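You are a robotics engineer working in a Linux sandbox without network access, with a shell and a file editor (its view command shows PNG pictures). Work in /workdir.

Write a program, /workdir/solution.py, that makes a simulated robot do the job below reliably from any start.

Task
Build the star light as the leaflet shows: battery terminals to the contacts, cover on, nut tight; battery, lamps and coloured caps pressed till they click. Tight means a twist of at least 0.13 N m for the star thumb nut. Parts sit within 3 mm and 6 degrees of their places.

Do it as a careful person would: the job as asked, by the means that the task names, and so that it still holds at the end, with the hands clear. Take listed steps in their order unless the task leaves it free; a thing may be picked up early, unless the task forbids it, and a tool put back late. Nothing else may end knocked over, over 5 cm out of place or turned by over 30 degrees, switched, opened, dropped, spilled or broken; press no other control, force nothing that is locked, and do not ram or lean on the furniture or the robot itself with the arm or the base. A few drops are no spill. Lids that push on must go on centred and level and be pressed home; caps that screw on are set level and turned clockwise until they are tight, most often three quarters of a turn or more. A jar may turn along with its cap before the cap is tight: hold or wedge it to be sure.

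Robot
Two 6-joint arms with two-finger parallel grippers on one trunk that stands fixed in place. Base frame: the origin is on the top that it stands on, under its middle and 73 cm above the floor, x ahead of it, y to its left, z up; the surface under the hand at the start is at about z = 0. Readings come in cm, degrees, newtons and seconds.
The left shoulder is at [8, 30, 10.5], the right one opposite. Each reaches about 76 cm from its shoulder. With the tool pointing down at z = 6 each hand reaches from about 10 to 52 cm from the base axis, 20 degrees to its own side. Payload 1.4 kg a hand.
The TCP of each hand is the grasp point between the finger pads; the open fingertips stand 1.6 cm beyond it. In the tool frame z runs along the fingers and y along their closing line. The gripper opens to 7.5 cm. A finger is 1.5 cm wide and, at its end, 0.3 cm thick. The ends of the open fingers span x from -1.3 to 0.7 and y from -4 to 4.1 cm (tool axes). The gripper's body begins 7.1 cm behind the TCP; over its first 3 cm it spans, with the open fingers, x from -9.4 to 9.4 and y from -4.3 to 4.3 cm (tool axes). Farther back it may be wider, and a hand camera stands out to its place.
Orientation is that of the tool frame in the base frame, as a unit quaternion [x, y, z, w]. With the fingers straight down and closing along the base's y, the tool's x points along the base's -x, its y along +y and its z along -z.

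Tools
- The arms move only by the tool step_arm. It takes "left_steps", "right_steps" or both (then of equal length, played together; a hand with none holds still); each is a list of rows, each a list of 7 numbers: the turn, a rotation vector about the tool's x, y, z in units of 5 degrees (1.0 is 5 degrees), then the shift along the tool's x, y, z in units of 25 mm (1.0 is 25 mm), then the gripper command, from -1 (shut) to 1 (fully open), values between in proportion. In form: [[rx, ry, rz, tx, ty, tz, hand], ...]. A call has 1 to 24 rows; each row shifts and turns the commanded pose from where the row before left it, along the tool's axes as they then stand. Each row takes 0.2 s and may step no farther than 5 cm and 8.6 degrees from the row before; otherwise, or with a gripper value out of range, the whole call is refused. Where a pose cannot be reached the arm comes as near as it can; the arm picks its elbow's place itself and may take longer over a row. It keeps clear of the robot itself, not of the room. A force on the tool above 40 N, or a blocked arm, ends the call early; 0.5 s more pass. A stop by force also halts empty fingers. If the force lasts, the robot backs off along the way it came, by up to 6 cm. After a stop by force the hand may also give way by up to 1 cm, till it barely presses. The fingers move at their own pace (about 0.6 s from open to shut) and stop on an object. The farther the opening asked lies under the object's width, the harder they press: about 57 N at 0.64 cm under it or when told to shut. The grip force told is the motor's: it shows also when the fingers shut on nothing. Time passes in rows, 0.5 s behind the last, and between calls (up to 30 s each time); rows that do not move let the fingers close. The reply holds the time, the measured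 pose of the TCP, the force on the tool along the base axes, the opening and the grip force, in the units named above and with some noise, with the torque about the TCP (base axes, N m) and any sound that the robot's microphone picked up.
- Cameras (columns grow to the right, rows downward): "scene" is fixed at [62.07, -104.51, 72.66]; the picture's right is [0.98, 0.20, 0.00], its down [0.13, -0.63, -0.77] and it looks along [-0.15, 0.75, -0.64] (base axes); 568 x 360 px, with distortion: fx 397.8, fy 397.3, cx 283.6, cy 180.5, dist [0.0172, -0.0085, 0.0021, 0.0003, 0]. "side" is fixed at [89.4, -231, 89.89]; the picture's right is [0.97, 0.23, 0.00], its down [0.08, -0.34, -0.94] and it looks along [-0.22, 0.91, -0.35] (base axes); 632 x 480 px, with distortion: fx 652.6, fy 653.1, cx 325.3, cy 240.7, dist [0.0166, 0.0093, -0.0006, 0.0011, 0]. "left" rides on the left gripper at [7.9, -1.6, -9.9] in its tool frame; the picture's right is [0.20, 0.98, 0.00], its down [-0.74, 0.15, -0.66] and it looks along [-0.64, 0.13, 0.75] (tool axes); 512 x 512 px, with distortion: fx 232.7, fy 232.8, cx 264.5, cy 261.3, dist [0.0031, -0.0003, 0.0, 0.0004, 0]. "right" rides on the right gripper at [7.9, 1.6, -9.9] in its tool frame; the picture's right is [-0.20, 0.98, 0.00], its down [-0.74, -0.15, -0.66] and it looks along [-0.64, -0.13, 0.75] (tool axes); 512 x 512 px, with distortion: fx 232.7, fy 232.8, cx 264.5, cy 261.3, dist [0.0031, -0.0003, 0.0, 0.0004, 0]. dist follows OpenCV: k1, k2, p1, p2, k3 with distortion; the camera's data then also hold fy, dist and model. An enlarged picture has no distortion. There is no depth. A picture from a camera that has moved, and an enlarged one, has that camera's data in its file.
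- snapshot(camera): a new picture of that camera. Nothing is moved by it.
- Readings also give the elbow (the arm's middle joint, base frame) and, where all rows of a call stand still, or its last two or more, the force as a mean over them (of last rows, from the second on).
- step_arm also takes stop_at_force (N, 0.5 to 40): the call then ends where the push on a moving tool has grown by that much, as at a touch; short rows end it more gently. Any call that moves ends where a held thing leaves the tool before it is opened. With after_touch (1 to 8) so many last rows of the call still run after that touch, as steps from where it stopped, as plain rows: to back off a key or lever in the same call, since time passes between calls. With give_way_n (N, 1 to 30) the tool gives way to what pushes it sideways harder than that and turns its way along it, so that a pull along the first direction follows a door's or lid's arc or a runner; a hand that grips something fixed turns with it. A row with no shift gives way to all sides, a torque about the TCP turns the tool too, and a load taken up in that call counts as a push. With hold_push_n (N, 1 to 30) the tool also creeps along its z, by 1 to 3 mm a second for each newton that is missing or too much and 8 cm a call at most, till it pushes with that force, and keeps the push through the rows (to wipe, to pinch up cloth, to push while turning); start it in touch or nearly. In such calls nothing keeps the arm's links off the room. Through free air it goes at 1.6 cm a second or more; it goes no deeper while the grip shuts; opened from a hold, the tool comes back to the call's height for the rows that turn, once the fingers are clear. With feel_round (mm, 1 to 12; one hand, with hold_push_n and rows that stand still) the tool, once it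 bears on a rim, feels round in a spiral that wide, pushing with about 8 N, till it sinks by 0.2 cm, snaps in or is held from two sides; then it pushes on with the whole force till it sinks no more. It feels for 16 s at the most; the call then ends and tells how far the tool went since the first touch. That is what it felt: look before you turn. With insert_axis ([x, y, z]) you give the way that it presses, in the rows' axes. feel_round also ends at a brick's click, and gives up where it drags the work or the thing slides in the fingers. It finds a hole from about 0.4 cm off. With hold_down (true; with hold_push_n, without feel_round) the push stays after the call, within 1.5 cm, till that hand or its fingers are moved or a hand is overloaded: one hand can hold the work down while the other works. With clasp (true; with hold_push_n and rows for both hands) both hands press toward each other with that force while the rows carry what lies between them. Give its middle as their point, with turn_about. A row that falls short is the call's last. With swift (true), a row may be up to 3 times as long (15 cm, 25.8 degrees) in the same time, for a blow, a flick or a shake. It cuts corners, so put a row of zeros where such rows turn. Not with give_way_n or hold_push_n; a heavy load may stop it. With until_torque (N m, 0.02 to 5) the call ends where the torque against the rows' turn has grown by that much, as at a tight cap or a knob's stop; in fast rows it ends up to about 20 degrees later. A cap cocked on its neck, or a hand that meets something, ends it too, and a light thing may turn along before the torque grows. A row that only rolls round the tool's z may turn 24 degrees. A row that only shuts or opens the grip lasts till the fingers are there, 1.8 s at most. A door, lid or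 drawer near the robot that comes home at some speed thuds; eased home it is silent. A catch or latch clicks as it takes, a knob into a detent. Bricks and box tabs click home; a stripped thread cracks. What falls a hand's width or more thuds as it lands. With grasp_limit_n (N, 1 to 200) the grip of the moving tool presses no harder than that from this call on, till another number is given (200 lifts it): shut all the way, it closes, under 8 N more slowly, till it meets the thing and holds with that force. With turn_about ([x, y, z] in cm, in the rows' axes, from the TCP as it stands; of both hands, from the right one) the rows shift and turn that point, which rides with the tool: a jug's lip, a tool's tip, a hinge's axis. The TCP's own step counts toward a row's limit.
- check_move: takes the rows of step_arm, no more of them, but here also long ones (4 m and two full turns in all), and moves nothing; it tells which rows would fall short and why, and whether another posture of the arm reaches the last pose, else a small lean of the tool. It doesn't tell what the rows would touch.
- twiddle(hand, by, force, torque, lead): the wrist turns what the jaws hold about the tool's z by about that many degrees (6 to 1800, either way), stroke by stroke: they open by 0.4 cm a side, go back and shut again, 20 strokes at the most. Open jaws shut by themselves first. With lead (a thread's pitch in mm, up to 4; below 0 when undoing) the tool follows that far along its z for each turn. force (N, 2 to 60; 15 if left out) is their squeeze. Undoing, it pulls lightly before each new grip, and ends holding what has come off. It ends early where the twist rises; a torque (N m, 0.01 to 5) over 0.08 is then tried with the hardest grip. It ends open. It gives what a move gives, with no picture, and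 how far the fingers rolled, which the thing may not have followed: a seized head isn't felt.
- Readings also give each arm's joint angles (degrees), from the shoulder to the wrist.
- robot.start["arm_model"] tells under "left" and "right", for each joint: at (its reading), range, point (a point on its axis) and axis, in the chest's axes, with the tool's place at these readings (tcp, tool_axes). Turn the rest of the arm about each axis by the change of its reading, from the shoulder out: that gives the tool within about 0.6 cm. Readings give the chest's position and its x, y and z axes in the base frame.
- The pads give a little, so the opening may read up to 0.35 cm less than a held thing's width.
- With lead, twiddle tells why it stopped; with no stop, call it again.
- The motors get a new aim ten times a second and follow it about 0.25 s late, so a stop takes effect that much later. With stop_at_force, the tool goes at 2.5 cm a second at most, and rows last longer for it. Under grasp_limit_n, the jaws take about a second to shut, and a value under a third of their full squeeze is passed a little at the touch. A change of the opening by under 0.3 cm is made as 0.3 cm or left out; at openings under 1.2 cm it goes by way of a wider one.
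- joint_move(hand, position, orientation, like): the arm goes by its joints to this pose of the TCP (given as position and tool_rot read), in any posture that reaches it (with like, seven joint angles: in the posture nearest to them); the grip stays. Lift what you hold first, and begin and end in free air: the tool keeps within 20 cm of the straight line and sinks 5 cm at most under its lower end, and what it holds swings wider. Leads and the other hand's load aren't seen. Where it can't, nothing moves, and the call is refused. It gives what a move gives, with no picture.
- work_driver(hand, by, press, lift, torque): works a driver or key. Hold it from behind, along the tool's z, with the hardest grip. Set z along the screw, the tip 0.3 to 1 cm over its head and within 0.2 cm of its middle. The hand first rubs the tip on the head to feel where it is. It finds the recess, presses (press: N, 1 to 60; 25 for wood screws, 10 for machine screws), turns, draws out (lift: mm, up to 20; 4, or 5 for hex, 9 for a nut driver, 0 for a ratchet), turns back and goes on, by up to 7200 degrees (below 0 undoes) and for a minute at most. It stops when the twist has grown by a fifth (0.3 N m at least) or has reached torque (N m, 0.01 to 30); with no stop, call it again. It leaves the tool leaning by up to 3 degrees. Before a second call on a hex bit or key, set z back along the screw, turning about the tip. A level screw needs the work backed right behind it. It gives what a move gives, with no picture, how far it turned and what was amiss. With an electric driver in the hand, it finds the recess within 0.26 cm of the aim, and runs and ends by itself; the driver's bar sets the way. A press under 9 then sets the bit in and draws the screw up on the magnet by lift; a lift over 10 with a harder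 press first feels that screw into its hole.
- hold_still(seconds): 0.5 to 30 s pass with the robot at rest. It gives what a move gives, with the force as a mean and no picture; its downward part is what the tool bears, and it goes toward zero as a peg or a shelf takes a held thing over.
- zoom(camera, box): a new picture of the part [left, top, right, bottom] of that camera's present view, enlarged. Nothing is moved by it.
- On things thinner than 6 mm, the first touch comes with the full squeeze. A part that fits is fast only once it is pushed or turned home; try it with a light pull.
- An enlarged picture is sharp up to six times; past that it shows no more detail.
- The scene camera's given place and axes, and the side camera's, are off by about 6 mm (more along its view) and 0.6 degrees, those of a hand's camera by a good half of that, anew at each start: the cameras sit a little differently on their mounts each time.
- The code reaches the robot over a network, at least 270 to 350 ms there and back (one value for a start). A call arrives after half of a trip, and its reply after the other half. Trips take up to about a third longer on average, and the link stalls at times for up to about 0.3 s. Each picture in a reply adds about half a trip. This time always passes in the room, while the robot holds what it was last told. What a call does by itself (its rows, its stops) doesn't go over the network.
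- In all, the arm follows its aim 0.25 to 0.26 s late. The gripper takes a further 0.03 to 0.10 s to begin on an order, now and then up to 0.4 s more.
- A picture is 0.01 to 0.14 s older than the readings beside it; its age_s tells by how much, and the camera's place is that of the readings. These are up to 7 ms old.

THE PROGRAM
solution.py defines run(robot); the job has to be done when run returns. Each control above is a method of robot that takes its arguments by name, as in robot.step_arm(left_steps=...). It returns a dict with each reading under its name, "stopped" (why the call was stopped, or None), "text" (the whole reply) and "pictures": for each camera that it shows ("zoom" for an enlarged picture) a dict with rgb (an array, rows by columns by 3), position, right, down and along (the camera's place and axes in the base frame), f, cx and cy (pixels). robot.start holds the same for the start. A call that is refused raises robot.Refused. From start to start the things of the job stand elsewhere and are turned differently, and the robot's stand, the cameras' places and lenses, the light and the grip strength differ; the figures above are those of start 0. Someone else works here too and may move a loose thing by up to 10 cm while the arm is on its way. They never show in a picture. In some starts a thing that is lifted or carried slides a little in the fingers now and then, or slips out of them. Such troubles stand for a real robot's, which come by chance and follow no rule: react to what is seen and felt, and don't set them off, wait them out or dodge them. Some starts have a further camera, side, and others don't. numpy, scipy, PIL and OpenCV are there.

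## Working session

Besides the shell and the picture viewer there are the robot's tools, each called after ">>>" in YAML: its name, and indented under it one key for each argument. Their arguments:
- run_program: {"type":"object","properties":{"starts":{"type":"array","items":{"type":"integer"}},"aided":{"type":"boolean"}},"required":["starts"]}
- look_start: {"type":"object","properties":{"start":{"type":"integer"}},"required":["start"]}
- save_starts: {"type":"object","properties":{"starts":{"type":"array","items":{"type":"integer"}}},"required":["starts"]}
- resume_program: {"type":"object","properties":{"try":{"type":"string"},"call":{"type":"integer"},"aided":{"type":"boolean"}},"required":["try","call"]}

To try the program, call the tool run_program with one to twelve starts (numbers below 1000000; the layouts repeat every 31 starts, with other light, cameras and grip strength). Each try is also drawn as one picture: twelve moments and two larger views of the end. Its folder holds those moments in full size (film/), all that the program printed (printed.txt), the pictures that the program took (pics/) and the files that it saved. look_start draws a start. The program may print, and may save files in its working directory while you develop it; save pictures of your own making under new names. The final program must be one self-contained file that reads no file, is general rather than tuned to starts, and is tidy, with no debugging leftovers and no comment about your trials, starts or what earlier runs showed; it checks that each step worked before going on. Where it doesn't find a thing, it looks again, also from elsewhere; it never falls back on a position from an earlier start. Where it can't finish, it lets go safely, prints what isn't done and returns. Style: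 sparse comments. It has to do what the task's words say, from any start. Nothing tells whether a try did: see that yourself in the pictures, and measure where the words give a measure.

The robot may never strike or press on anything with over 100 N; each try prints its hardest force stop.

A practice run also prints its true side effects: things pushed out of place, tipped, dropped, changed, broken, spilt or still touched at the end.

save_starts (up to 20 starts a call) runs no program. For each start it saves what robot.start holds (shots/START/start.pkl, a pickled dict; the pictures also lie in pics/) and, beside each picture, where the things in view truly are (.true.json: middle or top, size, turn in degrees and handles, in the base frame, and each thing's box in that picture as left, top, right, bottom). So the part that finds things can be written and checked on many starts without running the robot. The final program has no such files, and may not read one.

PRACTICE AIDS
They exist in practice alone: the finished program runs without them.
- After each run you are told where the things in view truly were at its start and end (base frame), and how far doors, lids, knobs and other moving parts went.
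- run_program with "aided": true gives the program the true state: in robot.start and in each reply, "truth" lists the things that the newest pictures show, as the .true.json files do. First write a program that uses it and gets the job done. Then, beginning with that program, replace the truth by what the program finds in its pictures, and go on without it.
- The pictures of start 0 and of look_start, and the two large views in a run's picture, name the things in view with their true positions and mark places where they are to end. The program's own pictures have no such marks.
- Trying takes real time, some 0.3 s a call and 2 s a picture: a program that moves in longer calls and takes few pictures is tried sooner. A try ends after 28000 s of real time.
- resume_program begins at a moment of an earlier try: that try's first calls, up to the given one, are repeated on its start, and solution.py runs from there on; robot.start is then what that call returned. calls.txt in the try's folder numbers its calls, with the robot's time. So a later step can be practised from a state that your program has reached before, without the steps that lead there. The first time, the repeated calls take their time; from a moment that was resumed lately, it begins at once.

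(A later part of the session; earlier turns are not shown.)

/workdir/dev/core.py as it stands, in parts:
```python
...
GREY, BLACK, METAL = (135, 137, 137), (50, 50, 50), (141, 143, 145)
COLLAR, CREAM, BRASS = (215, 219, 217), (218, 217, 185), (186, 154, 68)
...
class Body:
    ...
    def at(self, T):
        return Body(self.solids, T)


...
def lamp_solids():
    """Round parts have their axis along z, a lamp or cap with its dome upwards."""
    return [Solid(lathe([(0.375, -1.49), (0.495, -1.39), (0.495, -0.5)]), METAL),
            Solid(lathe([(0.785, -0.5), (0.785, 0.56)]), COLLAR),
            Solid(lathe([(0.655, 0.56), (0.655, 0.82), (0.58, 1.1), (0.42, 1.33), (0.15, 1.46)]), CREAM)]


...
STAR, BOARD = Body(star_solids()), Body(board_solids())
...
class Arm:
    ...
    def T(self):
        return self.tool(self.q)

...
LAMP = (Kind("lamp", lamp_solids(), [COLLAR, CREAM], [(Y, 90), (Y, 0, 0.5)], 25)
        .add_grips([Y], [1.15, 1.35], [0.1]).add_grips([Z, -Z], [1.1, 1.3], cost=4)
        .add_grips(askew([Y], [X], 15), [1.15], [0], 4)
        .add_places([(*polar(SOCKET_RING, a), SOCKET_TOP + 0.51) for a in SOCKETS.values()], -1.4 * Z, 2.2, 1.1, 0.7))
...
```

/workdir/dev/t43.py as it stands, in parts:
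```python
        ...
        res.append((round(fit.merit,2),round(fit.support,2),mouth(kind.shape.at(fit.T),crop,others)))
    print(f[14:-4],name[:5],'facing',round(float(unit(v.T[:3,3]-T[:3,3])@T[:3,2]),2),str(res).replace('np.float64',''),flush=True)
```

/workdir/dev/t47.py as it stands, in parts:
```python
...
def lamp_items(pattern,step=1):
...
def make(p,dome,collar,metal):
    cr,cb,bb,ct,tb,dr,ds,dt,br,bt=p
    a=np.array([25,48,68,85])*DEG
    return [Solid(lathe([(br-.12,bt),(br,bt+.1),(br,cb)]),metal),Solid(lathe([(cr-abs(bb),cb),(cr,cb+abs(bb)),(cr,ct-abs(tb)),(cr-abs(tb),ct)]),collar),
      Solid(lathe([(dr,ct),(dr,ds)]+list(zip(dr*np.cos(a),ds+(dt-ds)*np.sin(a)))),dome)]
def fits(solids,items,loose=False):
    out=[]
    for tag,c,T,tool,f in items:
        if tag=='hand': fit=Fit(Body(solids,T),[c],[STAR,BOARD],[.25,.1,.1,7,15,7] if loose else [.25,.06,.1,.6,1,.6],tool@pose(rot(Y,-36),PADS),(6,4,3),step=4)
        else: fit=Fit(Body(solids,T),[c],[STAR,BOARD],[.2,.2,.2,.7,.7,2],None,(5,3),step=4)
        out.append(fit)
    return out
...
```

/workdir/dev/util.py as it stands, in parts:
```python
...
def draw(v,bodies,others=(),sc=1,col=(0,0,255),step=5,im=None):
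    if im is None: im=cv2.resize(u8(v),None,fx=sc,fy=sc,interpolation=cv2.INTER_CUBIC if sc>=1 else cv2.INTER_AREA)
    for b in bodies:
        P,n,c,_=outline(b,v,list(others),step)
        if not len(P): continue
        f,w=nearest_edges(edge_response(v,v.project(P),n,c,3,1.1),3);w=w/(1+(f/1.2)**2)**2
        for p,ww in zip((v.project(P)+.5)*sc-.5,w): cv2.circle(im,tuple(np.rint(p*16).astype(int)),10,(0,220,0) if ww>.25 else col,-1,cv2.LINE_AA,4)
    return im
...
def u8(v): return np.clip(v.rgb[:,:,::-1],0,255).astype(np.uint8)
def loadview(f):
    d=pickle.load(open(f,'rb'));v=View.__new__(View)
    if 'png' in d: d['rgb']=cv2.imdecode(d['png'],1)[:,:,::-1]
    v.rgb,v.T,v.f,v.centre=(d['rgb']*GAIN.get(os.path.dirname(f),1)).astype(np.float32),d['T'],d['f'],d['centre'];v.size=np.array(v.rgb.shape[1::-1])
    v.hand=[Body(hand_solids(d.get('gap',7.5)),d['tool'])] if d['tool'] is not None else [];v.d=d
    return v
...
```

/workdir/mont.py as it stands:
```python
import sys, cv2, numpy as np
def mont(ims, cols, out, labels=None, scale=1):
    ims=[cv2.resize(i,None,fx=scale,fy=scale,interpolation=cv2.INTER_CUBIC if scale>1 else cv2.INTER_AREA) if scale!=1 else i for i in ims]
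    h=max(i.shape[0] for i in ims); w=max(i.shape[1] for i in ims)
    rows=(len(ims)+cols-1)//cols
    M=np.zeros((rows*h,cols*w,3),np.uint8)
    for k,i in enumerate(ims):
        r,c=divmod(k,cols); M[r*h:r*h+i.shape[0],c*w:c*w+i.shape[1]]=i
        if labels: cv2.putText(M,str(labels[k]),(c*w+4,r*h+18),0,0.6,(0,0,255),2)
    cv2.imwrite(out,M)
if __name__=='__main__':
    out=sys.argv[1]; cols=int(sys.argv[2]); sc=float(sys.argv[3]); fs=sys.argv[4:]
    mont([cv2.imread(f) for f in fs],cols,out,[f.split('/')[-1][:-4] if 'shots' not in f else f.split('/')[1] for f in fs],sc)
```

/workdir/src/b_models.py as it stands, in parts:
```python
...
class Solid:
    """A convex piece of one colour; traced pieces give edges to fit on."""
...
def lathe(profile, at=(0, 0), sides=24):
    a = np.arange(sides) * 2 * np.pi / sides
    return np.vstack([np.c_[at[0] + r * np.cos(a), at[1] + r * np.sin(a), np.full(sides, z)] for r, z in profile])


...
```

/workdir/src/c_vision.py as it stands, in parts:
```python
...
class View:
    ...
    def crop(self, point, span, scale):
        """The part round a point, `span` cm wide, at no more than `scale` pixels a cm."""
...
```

```bash
cd /workdir && grep -h -A1 "in hand lamp" runs/030_*/log.txt runs/032_*/log.txt runs/02[2-9]*/log.txt | grep -v "^--" | sed 's/np.float64//g; s/  */ /g' | grep "in hand\| or " | cut -c1-130 | awk '/in hand/{if(l)print l; l=$1" "$6" "$7" "$8" "$9" "$10" "$11; next}{l=l"  | "$0}END{print l}' | sed 's/\[[0-9]* [0-9]*s\]//' | head -120
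```

```text
[269 0.47 0.33 [0. 0.03 0.02 0.04  |  or 0.52 0.38 [ 0.12 -0.04 0.22 4.09 9.86 -0.6 ]
[295 0.3 0.3 [-0. 0.01 -0. 0.03  |  or 0.32 0.33 [-0.01 0.03 -0.15 -0.63 -1.84 -0.22]
[326 0.47 0.38 [ 0.16 0.04 0.01  |  or 0.56 0.47 [ 0.24 -0.08 -0.02 4.77 5.21 24.64]
[350 0.4 0.31 [ 0.03 0.01 -0.  |  or 0.43 0.36 [ 0.01 0.03 -0.21 -1.46 -2.52 0. ]
[396 0.4 0.38 [ 0.05 0.02 0.  |  or 0.5 0.45 [ 0.13 -0.04 0.04 5.62 6.29 1.11]
[457 0.49 0.37 [-0.07 -0.02 -0.01 -0.04  |  or 0.64 0.55 [-0.03 -0.1 -0.09 3.58 4.49 24.96]
[518 0.56 0.43 [ 0.06 0.03 0.  |  or 0.62 0.51 [ 0.14 -0.04 0.17 3.36 4.96 0.44]
[273 0.32 0.23 [0.11 0.07 0.02 0.18  |  or 0.51 0.45 [ 0.35 -0.03 0.35 5.67 12.82 -1.51]
[277 0.51 0.37 [ 0. -0.02 0.02  |  or 0.55 0.42 [ 0. -0.04 0.21 0.72 0.78 -0.55]
[336 0.4 0.29 [ 0.19 0.04 0.01  |  or 0.53 0.43 [ 0.31 -0.02 0.1 4.06 8.49 1.24]
[361 0.45 0.36 [ 0. 0.02 -0.  |  or 0.48 0.42 [-0.03 0.04 -0.24 -0.2 -2.12 -0.04]
[413 0.47 0.37 [ 0. 0.01 0.  |  or 0.57 0.47 [ 0.1 0.02 -0.03 0.12 9. -0.14]
[459 0.37 0.34 [-0.01 0.01 0.01 0.06  |  or 0.37 0.35 [-0. 0. 0.15 0.55 -0.83 -0.72]
[516 0.48 0.38 [-0.02 0.03 -0. 0.01  |  or 0.52 0.37 [ 0.07 0.02 0.06 2.22 17.72 -0.52]
[304 0.43 0.35 [ 0.01 0.03 0.02  |  or 0.53 0.46 [ 0.14 -0.07 0.14 7.22 9.9 -1.94]
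[330 0.26 0.19 [-0.05 0. 0.01 -0.02  |  or 0.33 0.29 [ 0.21 0.18 0.28 -20.24 17.72 -5.4 ]
[348 0.17 0.13 [-0.25 0.05 0.01 -0.02  |  or 0.35 0.26 [ -0.19 0.01 0.05 -1.22 -17.78 0.52]
[411 0.51 0.4 [ 0.06 0.02 0.01  |  or 0.56 0.43 [ 0.15 -0.02 0.01 3.46 8.55 -0.15]
[445 0.38 0.33 [-0.02 0. 0.01 0.02  |  or 0.41 0.37 [-0.02 -0. 0.03 0.04 -1.8 0.12]
[498 0.45 0.36 [ 0.11 0.02 0.01  |  or 0.54 0.46 [ 0.21 -0.06 -0.04 6.59 9.68 1.53]
[561 0.46 0.31 [ 0.08 0.03 0.01  |  or 0.57 0.44 [ 0.17 -0.02 0.08 3.65 8.57 -0.41]
[664 0.44 0.38 [-0.02 0.02 0.01 -0.08  |  or 0.54 0.49 [ 0.09 -0.05 -0.04 2.89 8.1 25.69]
[732 0.41 0.36 [ 0.04 0.03 0.01  |  or 0.51 0.44 [ 0.17 -0.06 0.12 5.98 9.84 2.13]
[269 0.49 0.35 [ 0.16 0.03 0.02  |  or 0.56 0.42 [ 0.21 -0.04 0.23 5.72 2.42 -24.62]
[314 0.54 0.4 [ 0.01 0.01 0.01  |  or 0.57 0.42 [ 0.06 -0.02 -0.04 3.44 6.38 1.19]
[395 0.46 0.32 [-0.04 -0.02 -0.02 0.12  |  or 0.62 0.51 [-0.02 -0.07 -0.3 3.46 1.98 25.18]
[453 0.51 0.38 [-0.04 0.01 -0.01 -0.05  |  or 0.6 0.48 [ 0.01 -0.03 -0.07 2.14 3.44 25.88]
[547 0.42 0.29 [ 0.06 0.03 0.  |  or 0.47 0.3 [ 0.14 -0.01 0.15 2. 10.44 0.9 ]
[274 0.41 0.26 [0. 0.04 0.01 0.12  |  or 0.55 0.45 [ 0.06 0.11 0.42 -9.42 3.04 1.86]
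[299 0.3 0.28 [-0.04 0.02 0.01 -0.01  |  or 0.32 0.27 [ 0.22 0.2 0.28 -19.99 16.86 -4.68]
[332 0.48 0.35 [ 0.18 0.04 0.01  |  or 0.49 0.37 [ 0.16 0.15 0.22 -12.68 -2.76 1.91]
[378 0.44 0.37 [0.11 0.05 0.01 0.04  |  or 0.53 0.43 [ 0.23 0. 0.09 2.71 9.33 25.23]
[447 0.57 0.45 [-0.03 -0. -0.02 -0.02  |  or 0.65 0.56 [ 0.02 -0.1 -0.26 4.43 2.61 24.46]
[514 0.45 0.32 [ 0.06 0.02 0.01  |  or 0.51 0.39 [ 0.12 0.16 0.26 -15.7 5.02 0.11]
[62 0.41 0.31 [0.04 0.04 0. 0.06  |  or 0.49 0.39 [ 0.17 0.02 0.1 1.1 9.3 -0.99]
[95 0.34 0.3 [ 0.11 0.01 -0.01  |  or 0.39 0.37 [ 0.08 0.03 -0.3 0.22 -2.61 -1. ]
[131 0.42 0.32 [0.17 0.06 0.01 0.06  |  or 0.54 0.44 [ 0.36 0.08 0.15 7.53 14.35 -23.32]
[163 0.39 0.31 [ 0.02 0.01 0.01  |  or 0.42 0.34 [ 0.03 0. 0.08 1. -1.43 -0.03]
[225 0.41 0.28 [ 0.03 0.04 0.  |  or 0.51 0.38 [ 0.13 -0.02 0.06 4.03 8.41 0.22]
[65 0.4 0.3 [0.01 0.05 0.01 0.1  |  or 0.48 0.39 [ 0.12 0. 0.12 4.47 12.62 0.65]
[98 0.43 0.32 [-0. 0.02 0. 0.03  |  or 0.46 0.36 [-0.02 0.02 -0.07 0.47 -2.42 1.08]
[138 0.41 0.3 [ 0.19 0.04 0.02  |  or 0.48 0.37 [ 0.29 -0.03 0.14 5.99 7.38 -24.63]
[198 0.42 0.32 [ 0.17 0.05 0.01  |  or 0.5 0.4 [ 0.3 0.01 0.08 2.51 9.41 24.72]
[274 0.39 0.3 [0.17 0.06 0.01 0.07  |  or 0.52 0.41 [ 0.27 -0. 0.09 5.23 9.86 1.52]
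[310 0.41 0.35 [0.09 0.04 0.01 0.03  |  or 0.48 0.48 [ 0.12 -0.03 0.09 5.64 1.56 26.3 ]
[348 0.39 0.35 [ 0.15 0.02 -0.01  |  or 0.52 0.47 [ 0.25 -0.07 -0.06 2.29 8.69 24.92]
[400 0.34 0.3 [-0.02 0.01 -0. 0.  |  or 0.48 0.47 [ 0.04 -0.06 0.03 2.11 5.77 24.5 ]
[454 0.58 0.45 [0.12 0.03 0.03 0.06  |  or 0.62 0.51 [ 0.15 -0.01 0.19 4.4 1.85 -0.11]
[269 0.41 0.32 [ 0.01 0.04 -0.  |  or 0.53 0.43 [ 0.12 0.03 0.04 1.41 10.86 0.93]
[307 0.42 0.27 [ 0.13 0.01 0.  |  or 0.59 0.47 [ 0.22 -0.02 0.08 3.13 7.33 1.51]
[309 0.58 0.47 [ 0.01 -0.01 0.01  |  or 0.6 0.5 [ 0. -0.01 0.13 0.73 0.32 -0.74]
[363 0.53 0.39 [0.03 0.04 0.01 0.06  |  or 0.58 0.45 [ 0.07 -0.02 0.12 4.34 2.68 0.78]
[431 0.49 0.36 [ 0.03 0.03 0.02  |  or 0.55 0.43 [ 0.08 0.06 0.14 4.3 3.37 -22.22]
[503 0.65 0.5 [ 0.1 0.04 -0.01
[238 0.45 0.3 [0.06 0.06 0.01 0.04  |  or 0.58 0.45 [0.16 0.02 0.03 3.67 7.8 0.58]
[287 0.47 0.33 [ 0.06 0.06 0.01  |  or 0.54 0.4 [0.13 0.04 0.01 2.27 7.76 1.41]
[338 0.47 0.35 [ 0.02 0.04 -0.  |  or 0.61 0.48 [ 0.12 0.02 -0.1 2.27 10.08 -1.09]
[390 0.13 0.18 [ 0.14 -0.04 0.  |  or 0.13 0.14 [ 0.44 0.1 0.16 -1.59 32.56 -1.58]
[262 0.47 0.33 [ 0.08 0.05 0.02  |  or 0.53 0.4 [ 0.13 -0.02 0.07 5.96 5.2 1.45]
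[327 0.49 0.33 [-0.03 0.03 0.02 -0.03  |  or 0.6 0.47 [ 0.06 -0.02 0.12 2.68 8.19 1.8 ]
[380 0.51 0.38 [ 0.04 0.01 0.02  |  or 0.61 0.51 [ 0.06 -0.03 0.18 1.68 4.64 -1.11]
[443 0.45 0.32 [-0.06 0.04 0.01 0.01  |  or 0.6 0.49 [ 0.06 0.01 0.29 8.68 11.84 -23.77]
[535 0.68 0.59 [-0.06 -0.01 0.02 0.16
[247 0.44 0.3 [0.03 0.04 0.01 0.1  |  or 0.5 0.36 [ 0.1 -0.04 0.15 3.4 4.5 26.03]
[284 0.44 0.29 [0.14 0.05 0.01 0.03  |  or 0.57 0.44 [ 0.26 -0.06 0.19 4.97 9.46 -24.99]
[365 0.45 0.32 [-0.04 0.03 0.01 0.06  |  or 0.56 0.46 [ -0.02 0.12 0.32 -10.44 2.05 2.27]
[415 0.61 0.46 [-0.09 0. 0. 0.08
[446 0.47 0.44 [-0.14 0.04 0. -0.  |  or 0.47 0.44 [-0.13 0.03 0.07 0.04 0.94 0.66]
[252 0.43 0.3 [ 0.09 0.01 0.01  |  or 0.56 0.43 [ 0.18 -0.04 0.16 8.15 8.58 -25.6 ]
[290 0.41 0.3 [-0.12 0.05 0.01 -0.03  |  or 0.55 0.44 [ 0.01 -0.1 0.16 2.84 9.73 24.69]
[363 0.4 0.26 [0.09 0.04 0.01 0.07  |  or 0.41 0.3 [ -0.12 0.04 0.12 -0.41 -22.41 0.9 ]
[419 0.43 0.28 [-0.02 0.02 0.01 -0.02  |  or 0.56 0.44 [ 0.06 -0.03 0.07 4.18 6.44 0.45]
[484 0.49 0.36 [-0.07 0.05 0.02 0.07  |  or 0.51 0.37 [ 0.01 -0.04 0.27 5.54 5. 0.58]
[242 0.4 0.27 [0.07 0.07 0.02 0.13  |  or 0.55 0.45 [ 0.18 -0.01 0.24 4.15 7.1 1.11]
[309 0.46 0.35 [0.07 0.08 0.02 0.15  |  or 0.47 0.37 [0.07 0.06 0.11 1.03 0.5 0. ]
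[360 0.4 0.28 [-0.08 0.05 0.01 0.03  |  or 0.47 0.34 [ 0.02 -0.02 0.13 4.62 7.56 0.94]
[413 0.51 0.43 [-0.03 0.05 0.01 0.12  |  or 0.55 0.44 [ 0.05 -0.01 0.19 5.03 9.5 0.76]
[481 0.43 0.31 [ 0.1 -0. 0.01  |  or 0.58 0.47 [ 0.1 0.03 0.32 1.18 1.87 -24.52]
[314 0.46 0.34 [0.1 0.07 0.02 0.02  |  or 0.56 0.46 [ 0.2 -0.01 0.17 4.35 6.86 0.97]
[351 0.62 0.52 [ 0.09 0.02 -0.
[402 0.48 0.35 [-0.01 0. 0.01 0.01  |  or 0.5 0.36 [ 0.06 0.13 0.2 -18.9 7.39 2.58]
[256 0.36 0.29 [0.17 0.07 0.01 0.2  |  or 0.49 0.37 [ 0.36 0.06 0.19 7.18 13.59 -23.78]
[293 0.43 0.29 [ 0.1 0.04 0.01  |  or 0.54 0.45 [ 0.17 0.05 0.03 2.6 5.91 24.3 ]
[352 0.47 0.38 [0.01 0.07 0.01 0.  |  or 0.53 0.41 [0.1 0.01 0.15 5.19 8.75 0.85]
[407 0.08 0.08 [-0.04 -0.04 -0.01 0.  |  or 0.11 0.1 [ 0.64 -0.01 0.01 -0.94 -8.4 25.17]
[268 0.43 0.33 [-0.09 0.02 0.01 -0.03  |  or 0.55 0.45 [ 0.02 -0.05 0.07 9.46 11.45 -23.47]
[327 0.41 0.27 [-0.17 0.04 0. 0.06  |  or 0.56 0.45 [-0.05 -0.04 0.25 4.19 7.31 0.61]
[388 0.42 0.33 [-0.12 0.02 0.02 -0.07  |  or 0.52 0.43 [ 0.03 -0.04 0.09 7.49 11.68 -23.7 ]
[404 0.48 0.39 [ 0.13 -0.01 0.  |  or 0.55 0.47 [ 0.24 -0.05 -0.05 2.85 7.22 26.73]
[458 0.62 0.51 [-0.06 0. 0.01 -0.03
[517 0.06 0.05 [ 0.01 0.04 0.  |  or 0.11 0.15 [-0.03 0.02 0.06 0.65 31.66 1.85]
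[237 0.51 0.37 [ 0.07 0.04 0.01  |  or 0.57 0.45 [ 0.14 0.02 0.04 0.72 6.49 -1.36]
[275 0.45 0.29 [ 0.1 0.05 0.02  |  or 0.61 0.5 [ 0.19 -0.04 0.23 7.22 7.11 -24.14]
[329 0.53 0.4 [-0.09 0.04 0.01 0.11  |  or 0.56 0.41 [ 0.04 -0.04 0.16 4.66 8.57 -0.9 ]
[382 0.62 0.5 [ 0.03 0.04 0.01
[442 0.58 0.46 [0.01 0.02 0.03 0.11  |  or 0.63 0.53 [ 0.04 -0.03 0.17 0.55 2.13 25.44]
```

```bash
cd /workdir && cat > dev/t48.py <<'E'
from util import *
fs=['030_start1/d0269','030_start1/d0295','030_start10/d0273','030_start10/d0336','030_start4/d0332','030_start21/d0395','030_start14/d0330','030_start14/d0348','032_start10/d0131','032_start4/d0138']
ims=[]
for f in fs:
    g=glob.glob(f'/workdir/runs/{f}_hand.pkl')
    if not g: print('no',f); continue
    v=loadview(g[0]);T=v.d['start'];c=v.crop(T[:3,3],4.6,200)
    im=cv2.resize(u8(c),(300,300),interpolation=cv2.INTER_CUBIC);ims.append(im)
    sc=300/c.size[0];im2=draw(c,[LAMP.shape.at(T)],[STAR,BOARD],sc,step=4);ims.append(cv2.resize(im2,(300,300)))
while len(ims)%6: ims.append(ims[0]*0)
cv2.imwrite('/workdir/m.png',np.vstack([np.hstack(ims[i:i+6]) for i in range(0,len(ims),6)]))
E
cd dev && python3 t48.py
```

```text
(no output)
```

View /workdir/m.png

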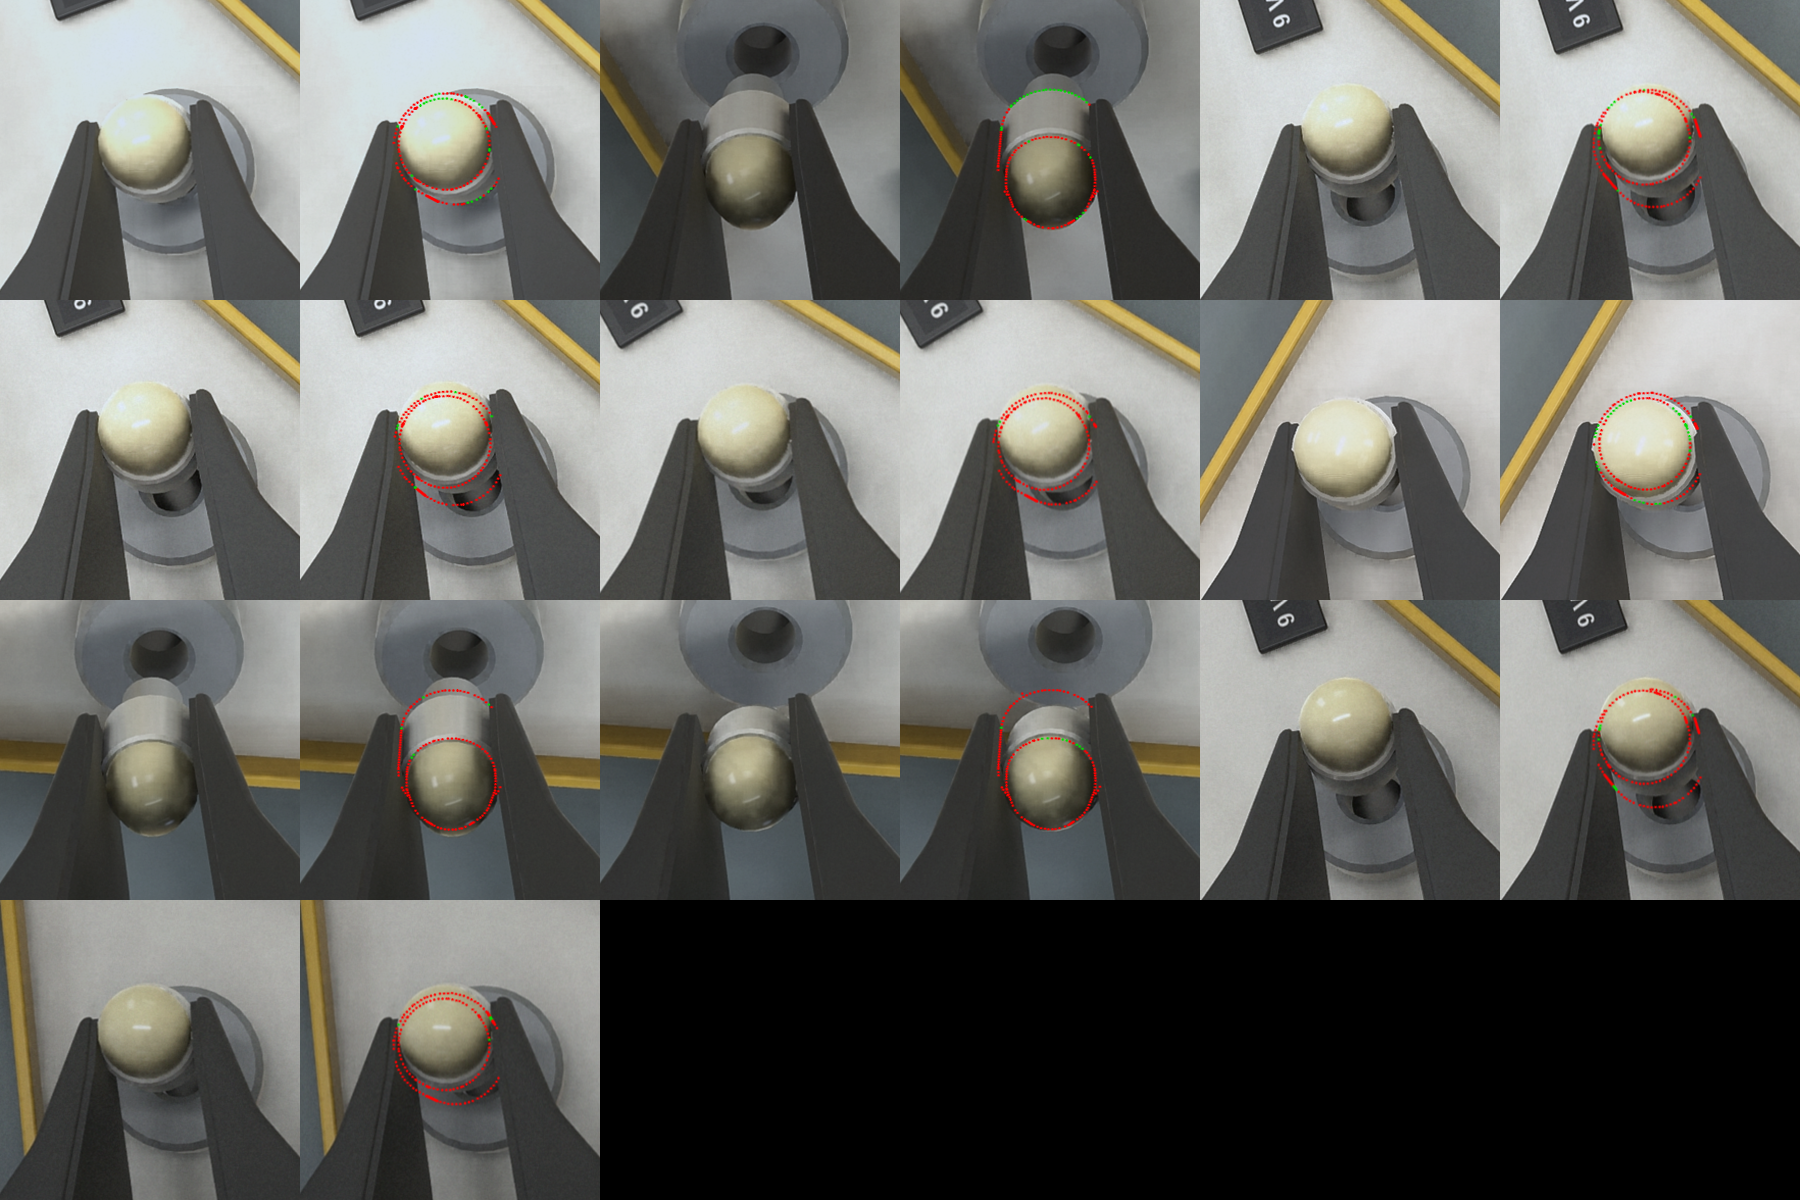

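```bash
cd /workdir && cat > dev/t49.py <<'E'
from t47 import *
import core
from scipy.ndimage import gaussian_filter1d
old=core.edge_response
MODE={'m':0}
def er(view, pixels, normals, contrast, reach, blur):
    m=MODE['m']
    if m==0: return old(view,pixels,normals,contrast,reach,blur)
    a=old(view,pixels,normals,contrast,reach,blur)
    if m==1: return np.maximum(a,old(view,pixels,normals,contrast*(-1,1,1),reach,blur))
    if m==2:
        c=contrast.copy();c[:,0]=30;d=contrast.copy();d[:,0]=-30;e=contrast*(0.01,1,1)
        return np.maximum(np.maximum(old(view,pixels,normals,c,reach,blur),old(view,pixels,normals,d,reach,blur)),a)
core.edge_response=er
if __name__=='__main__':
    items=lamp_items('03[02]*')
    H=[i for i in items if i[0]=='hand'];O=[i for i in items if i[0]!='hand'][::4]
    up=np.array([abs(i[3][2,2])>.95 for i in H]);print(len(H),up.sum(),len(O))
    def score(S):
        F=fits(S,H);L=fits(S,H,True);G=fits(S,O)
        mv=np.array([f.move for f in L]);s=np.array([f.support for f in F])
        return f"slant {s[~up].mean():.3f} up {s[up].mean():.3f} other {np.mean([f.support for f in G]):.3f} loose gain {np.mean([f.support for f in L])-s.mean():.3f}",np.median(mv[~up],0),mv[~up].std(0)[3:5],np.median(mv[up],0)
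    p=np.array([.785,-.5,.02,.56,.07,.675,.8,1.47,.495,-1.49])
    for m in (0,1,2):
        MODE['m']=m
        print(m,'old',*score(lamp_solids()),flush=True)
        print(m,'new',*score(make(p,CREAM,(195,197,197),METAL)),flush=True)
E
cd dev && time python3 t49.py
```

```text
41 10 27
0 old slant 0.320 up 0.267 other 0.571 loose gain 0.020 [ 0.02  0.03  0.03 -2.93  1.55 -0.57] [4.   2.46] [-0.01  0.   -0.01  0.31 -1.97 -0.17]
0 new slant 0.320 up 0.344 other 0.641 loose gain 0.025 [ 0.02  0.    0.03 -1.09  2.26 -0.46] [3.27 3.08] [-0.    0.01 -0.02 -0.05  0.83 -0.  ]
1 old slant 0.346 up 0.337 other 0.606 loose gain 0.023 [ 0.01  0.02  0.03 -1.67  1.09 -0.57] [3.56 2.51] [-0.01  0.   -0.05  0.48 -1.53 -0.22]
1 new slant 0.378 up 0.421 other 0.715 loose gain 0.020 [ 0.    0.    0.03 -0.85  1.99 -0.36] [2.5  2.98] [-0.    0.   -0.02  0.01  0.34 -0.34]
2 old slant 0.450 up 0.426 other 0.608 loose gain 0.015 [ 0.    0.01 -0.04 -0.48  0.74 -0.59] [3.99 2.06] [-0.01  0.01 -0.08  1.01 -1.17 -0.06]
2 new slant 0.508 up 0.513 other 0.738 loose gain 0.012 [ 0.01  0.    0.08 -1.28  1.27 -0.32] [2.79 2.99] [-0.    0.   -0.02 -0.01  0.72 -0.07]
real	0m8.654s
user	0m8.432s
sys	0m0.208s
```

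```bash
cd /workdir && cat > dev/t50.py <<'E'
from t49 import *
MODE['m']=2
items=lamp_items('03[02]*')
H=[i for i in items if i[0]=='hand'];O=[i for i in items if i[0]!='hand'][::3]
def make2(p):
    cr,cb,bb,ct,tb,dr,ds,dt,br,bt,d0=p
    a=np.array([0,22,45,66,84])*DEG
    return [Solid(lathe([(br-.12,bt),(br,bt+.1),(br,cb)]),METAL),Solid(lathe([(cr-abs(bb),cb),(cr,cb+abs(bb)),(cr,ct-abs(tb)),(cr-abs(tb),ct)]),(195,197,197)),
      Solid(lathe([(d0,ct)]+list(zip(dr*np.cos(a),ds+(dt-ds)*np.sin(a)))),CREAM)]
def score(p):
    S=make2(p);a=fits(S,H);b=fits(S,O)
    return np.mean([f.support for f in a])+np.mean([f.support for f in b]),np.mean([f.support for f in a])
p=np.array([.785,-.5,.02,.56,.07,.675,.8,1.47,.495,-1.49,.66]);best=score(p)[0]
for step in (.04,.02,.02,.01):
    for j in range(len(p)):
        for s in (1,-1):
            moved=False
            while True:
                q=p.copy();q[j]+=s*step*(2 if j==6 else 1);v=score(q)[0]
                if v>best+.001: best,p,moved=v,q,True
                else: break
            if moved: break
    print(step,p.round(3).tolist(),score(p),flush=True)
E
cd dev && time python3 t50.py
```

```text
0.04 [0.785, -0.5, 0.02, 0.56, 0.07, 0.675, 0.88, 1.47, 0.495, -1.53, 0.66] (np.float64(1.262028905066936), np.float64(0.5128704745914159))
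0.02 [0.785, -0.5, 0.02, 0.56, 0.07, 0.675, 0.88, 1.47, 0.495, -1.53, 0.66] (np.float64(1.262028905066936), np.float64(0.5128704745914159))
0.02 [0.785, -0.5, 0.02, 0.56, 0.07, 0.675, 0.88, 1.47, 0.495, -1.53, 0.66] (np.float64(1.262028905066936), np.float64(0.5128704745914159))
0.01 [0.785, -0.49, 0.02, 0.56, 0.07, 0.675, 0.86, 1.47, 0.495, -1.53, 0.67] (np.float64(1.2691800710918102), np.float64(0.5130390016931289))
real	1m12.620s
user	1m12.273s
sys	0m0.256s
```

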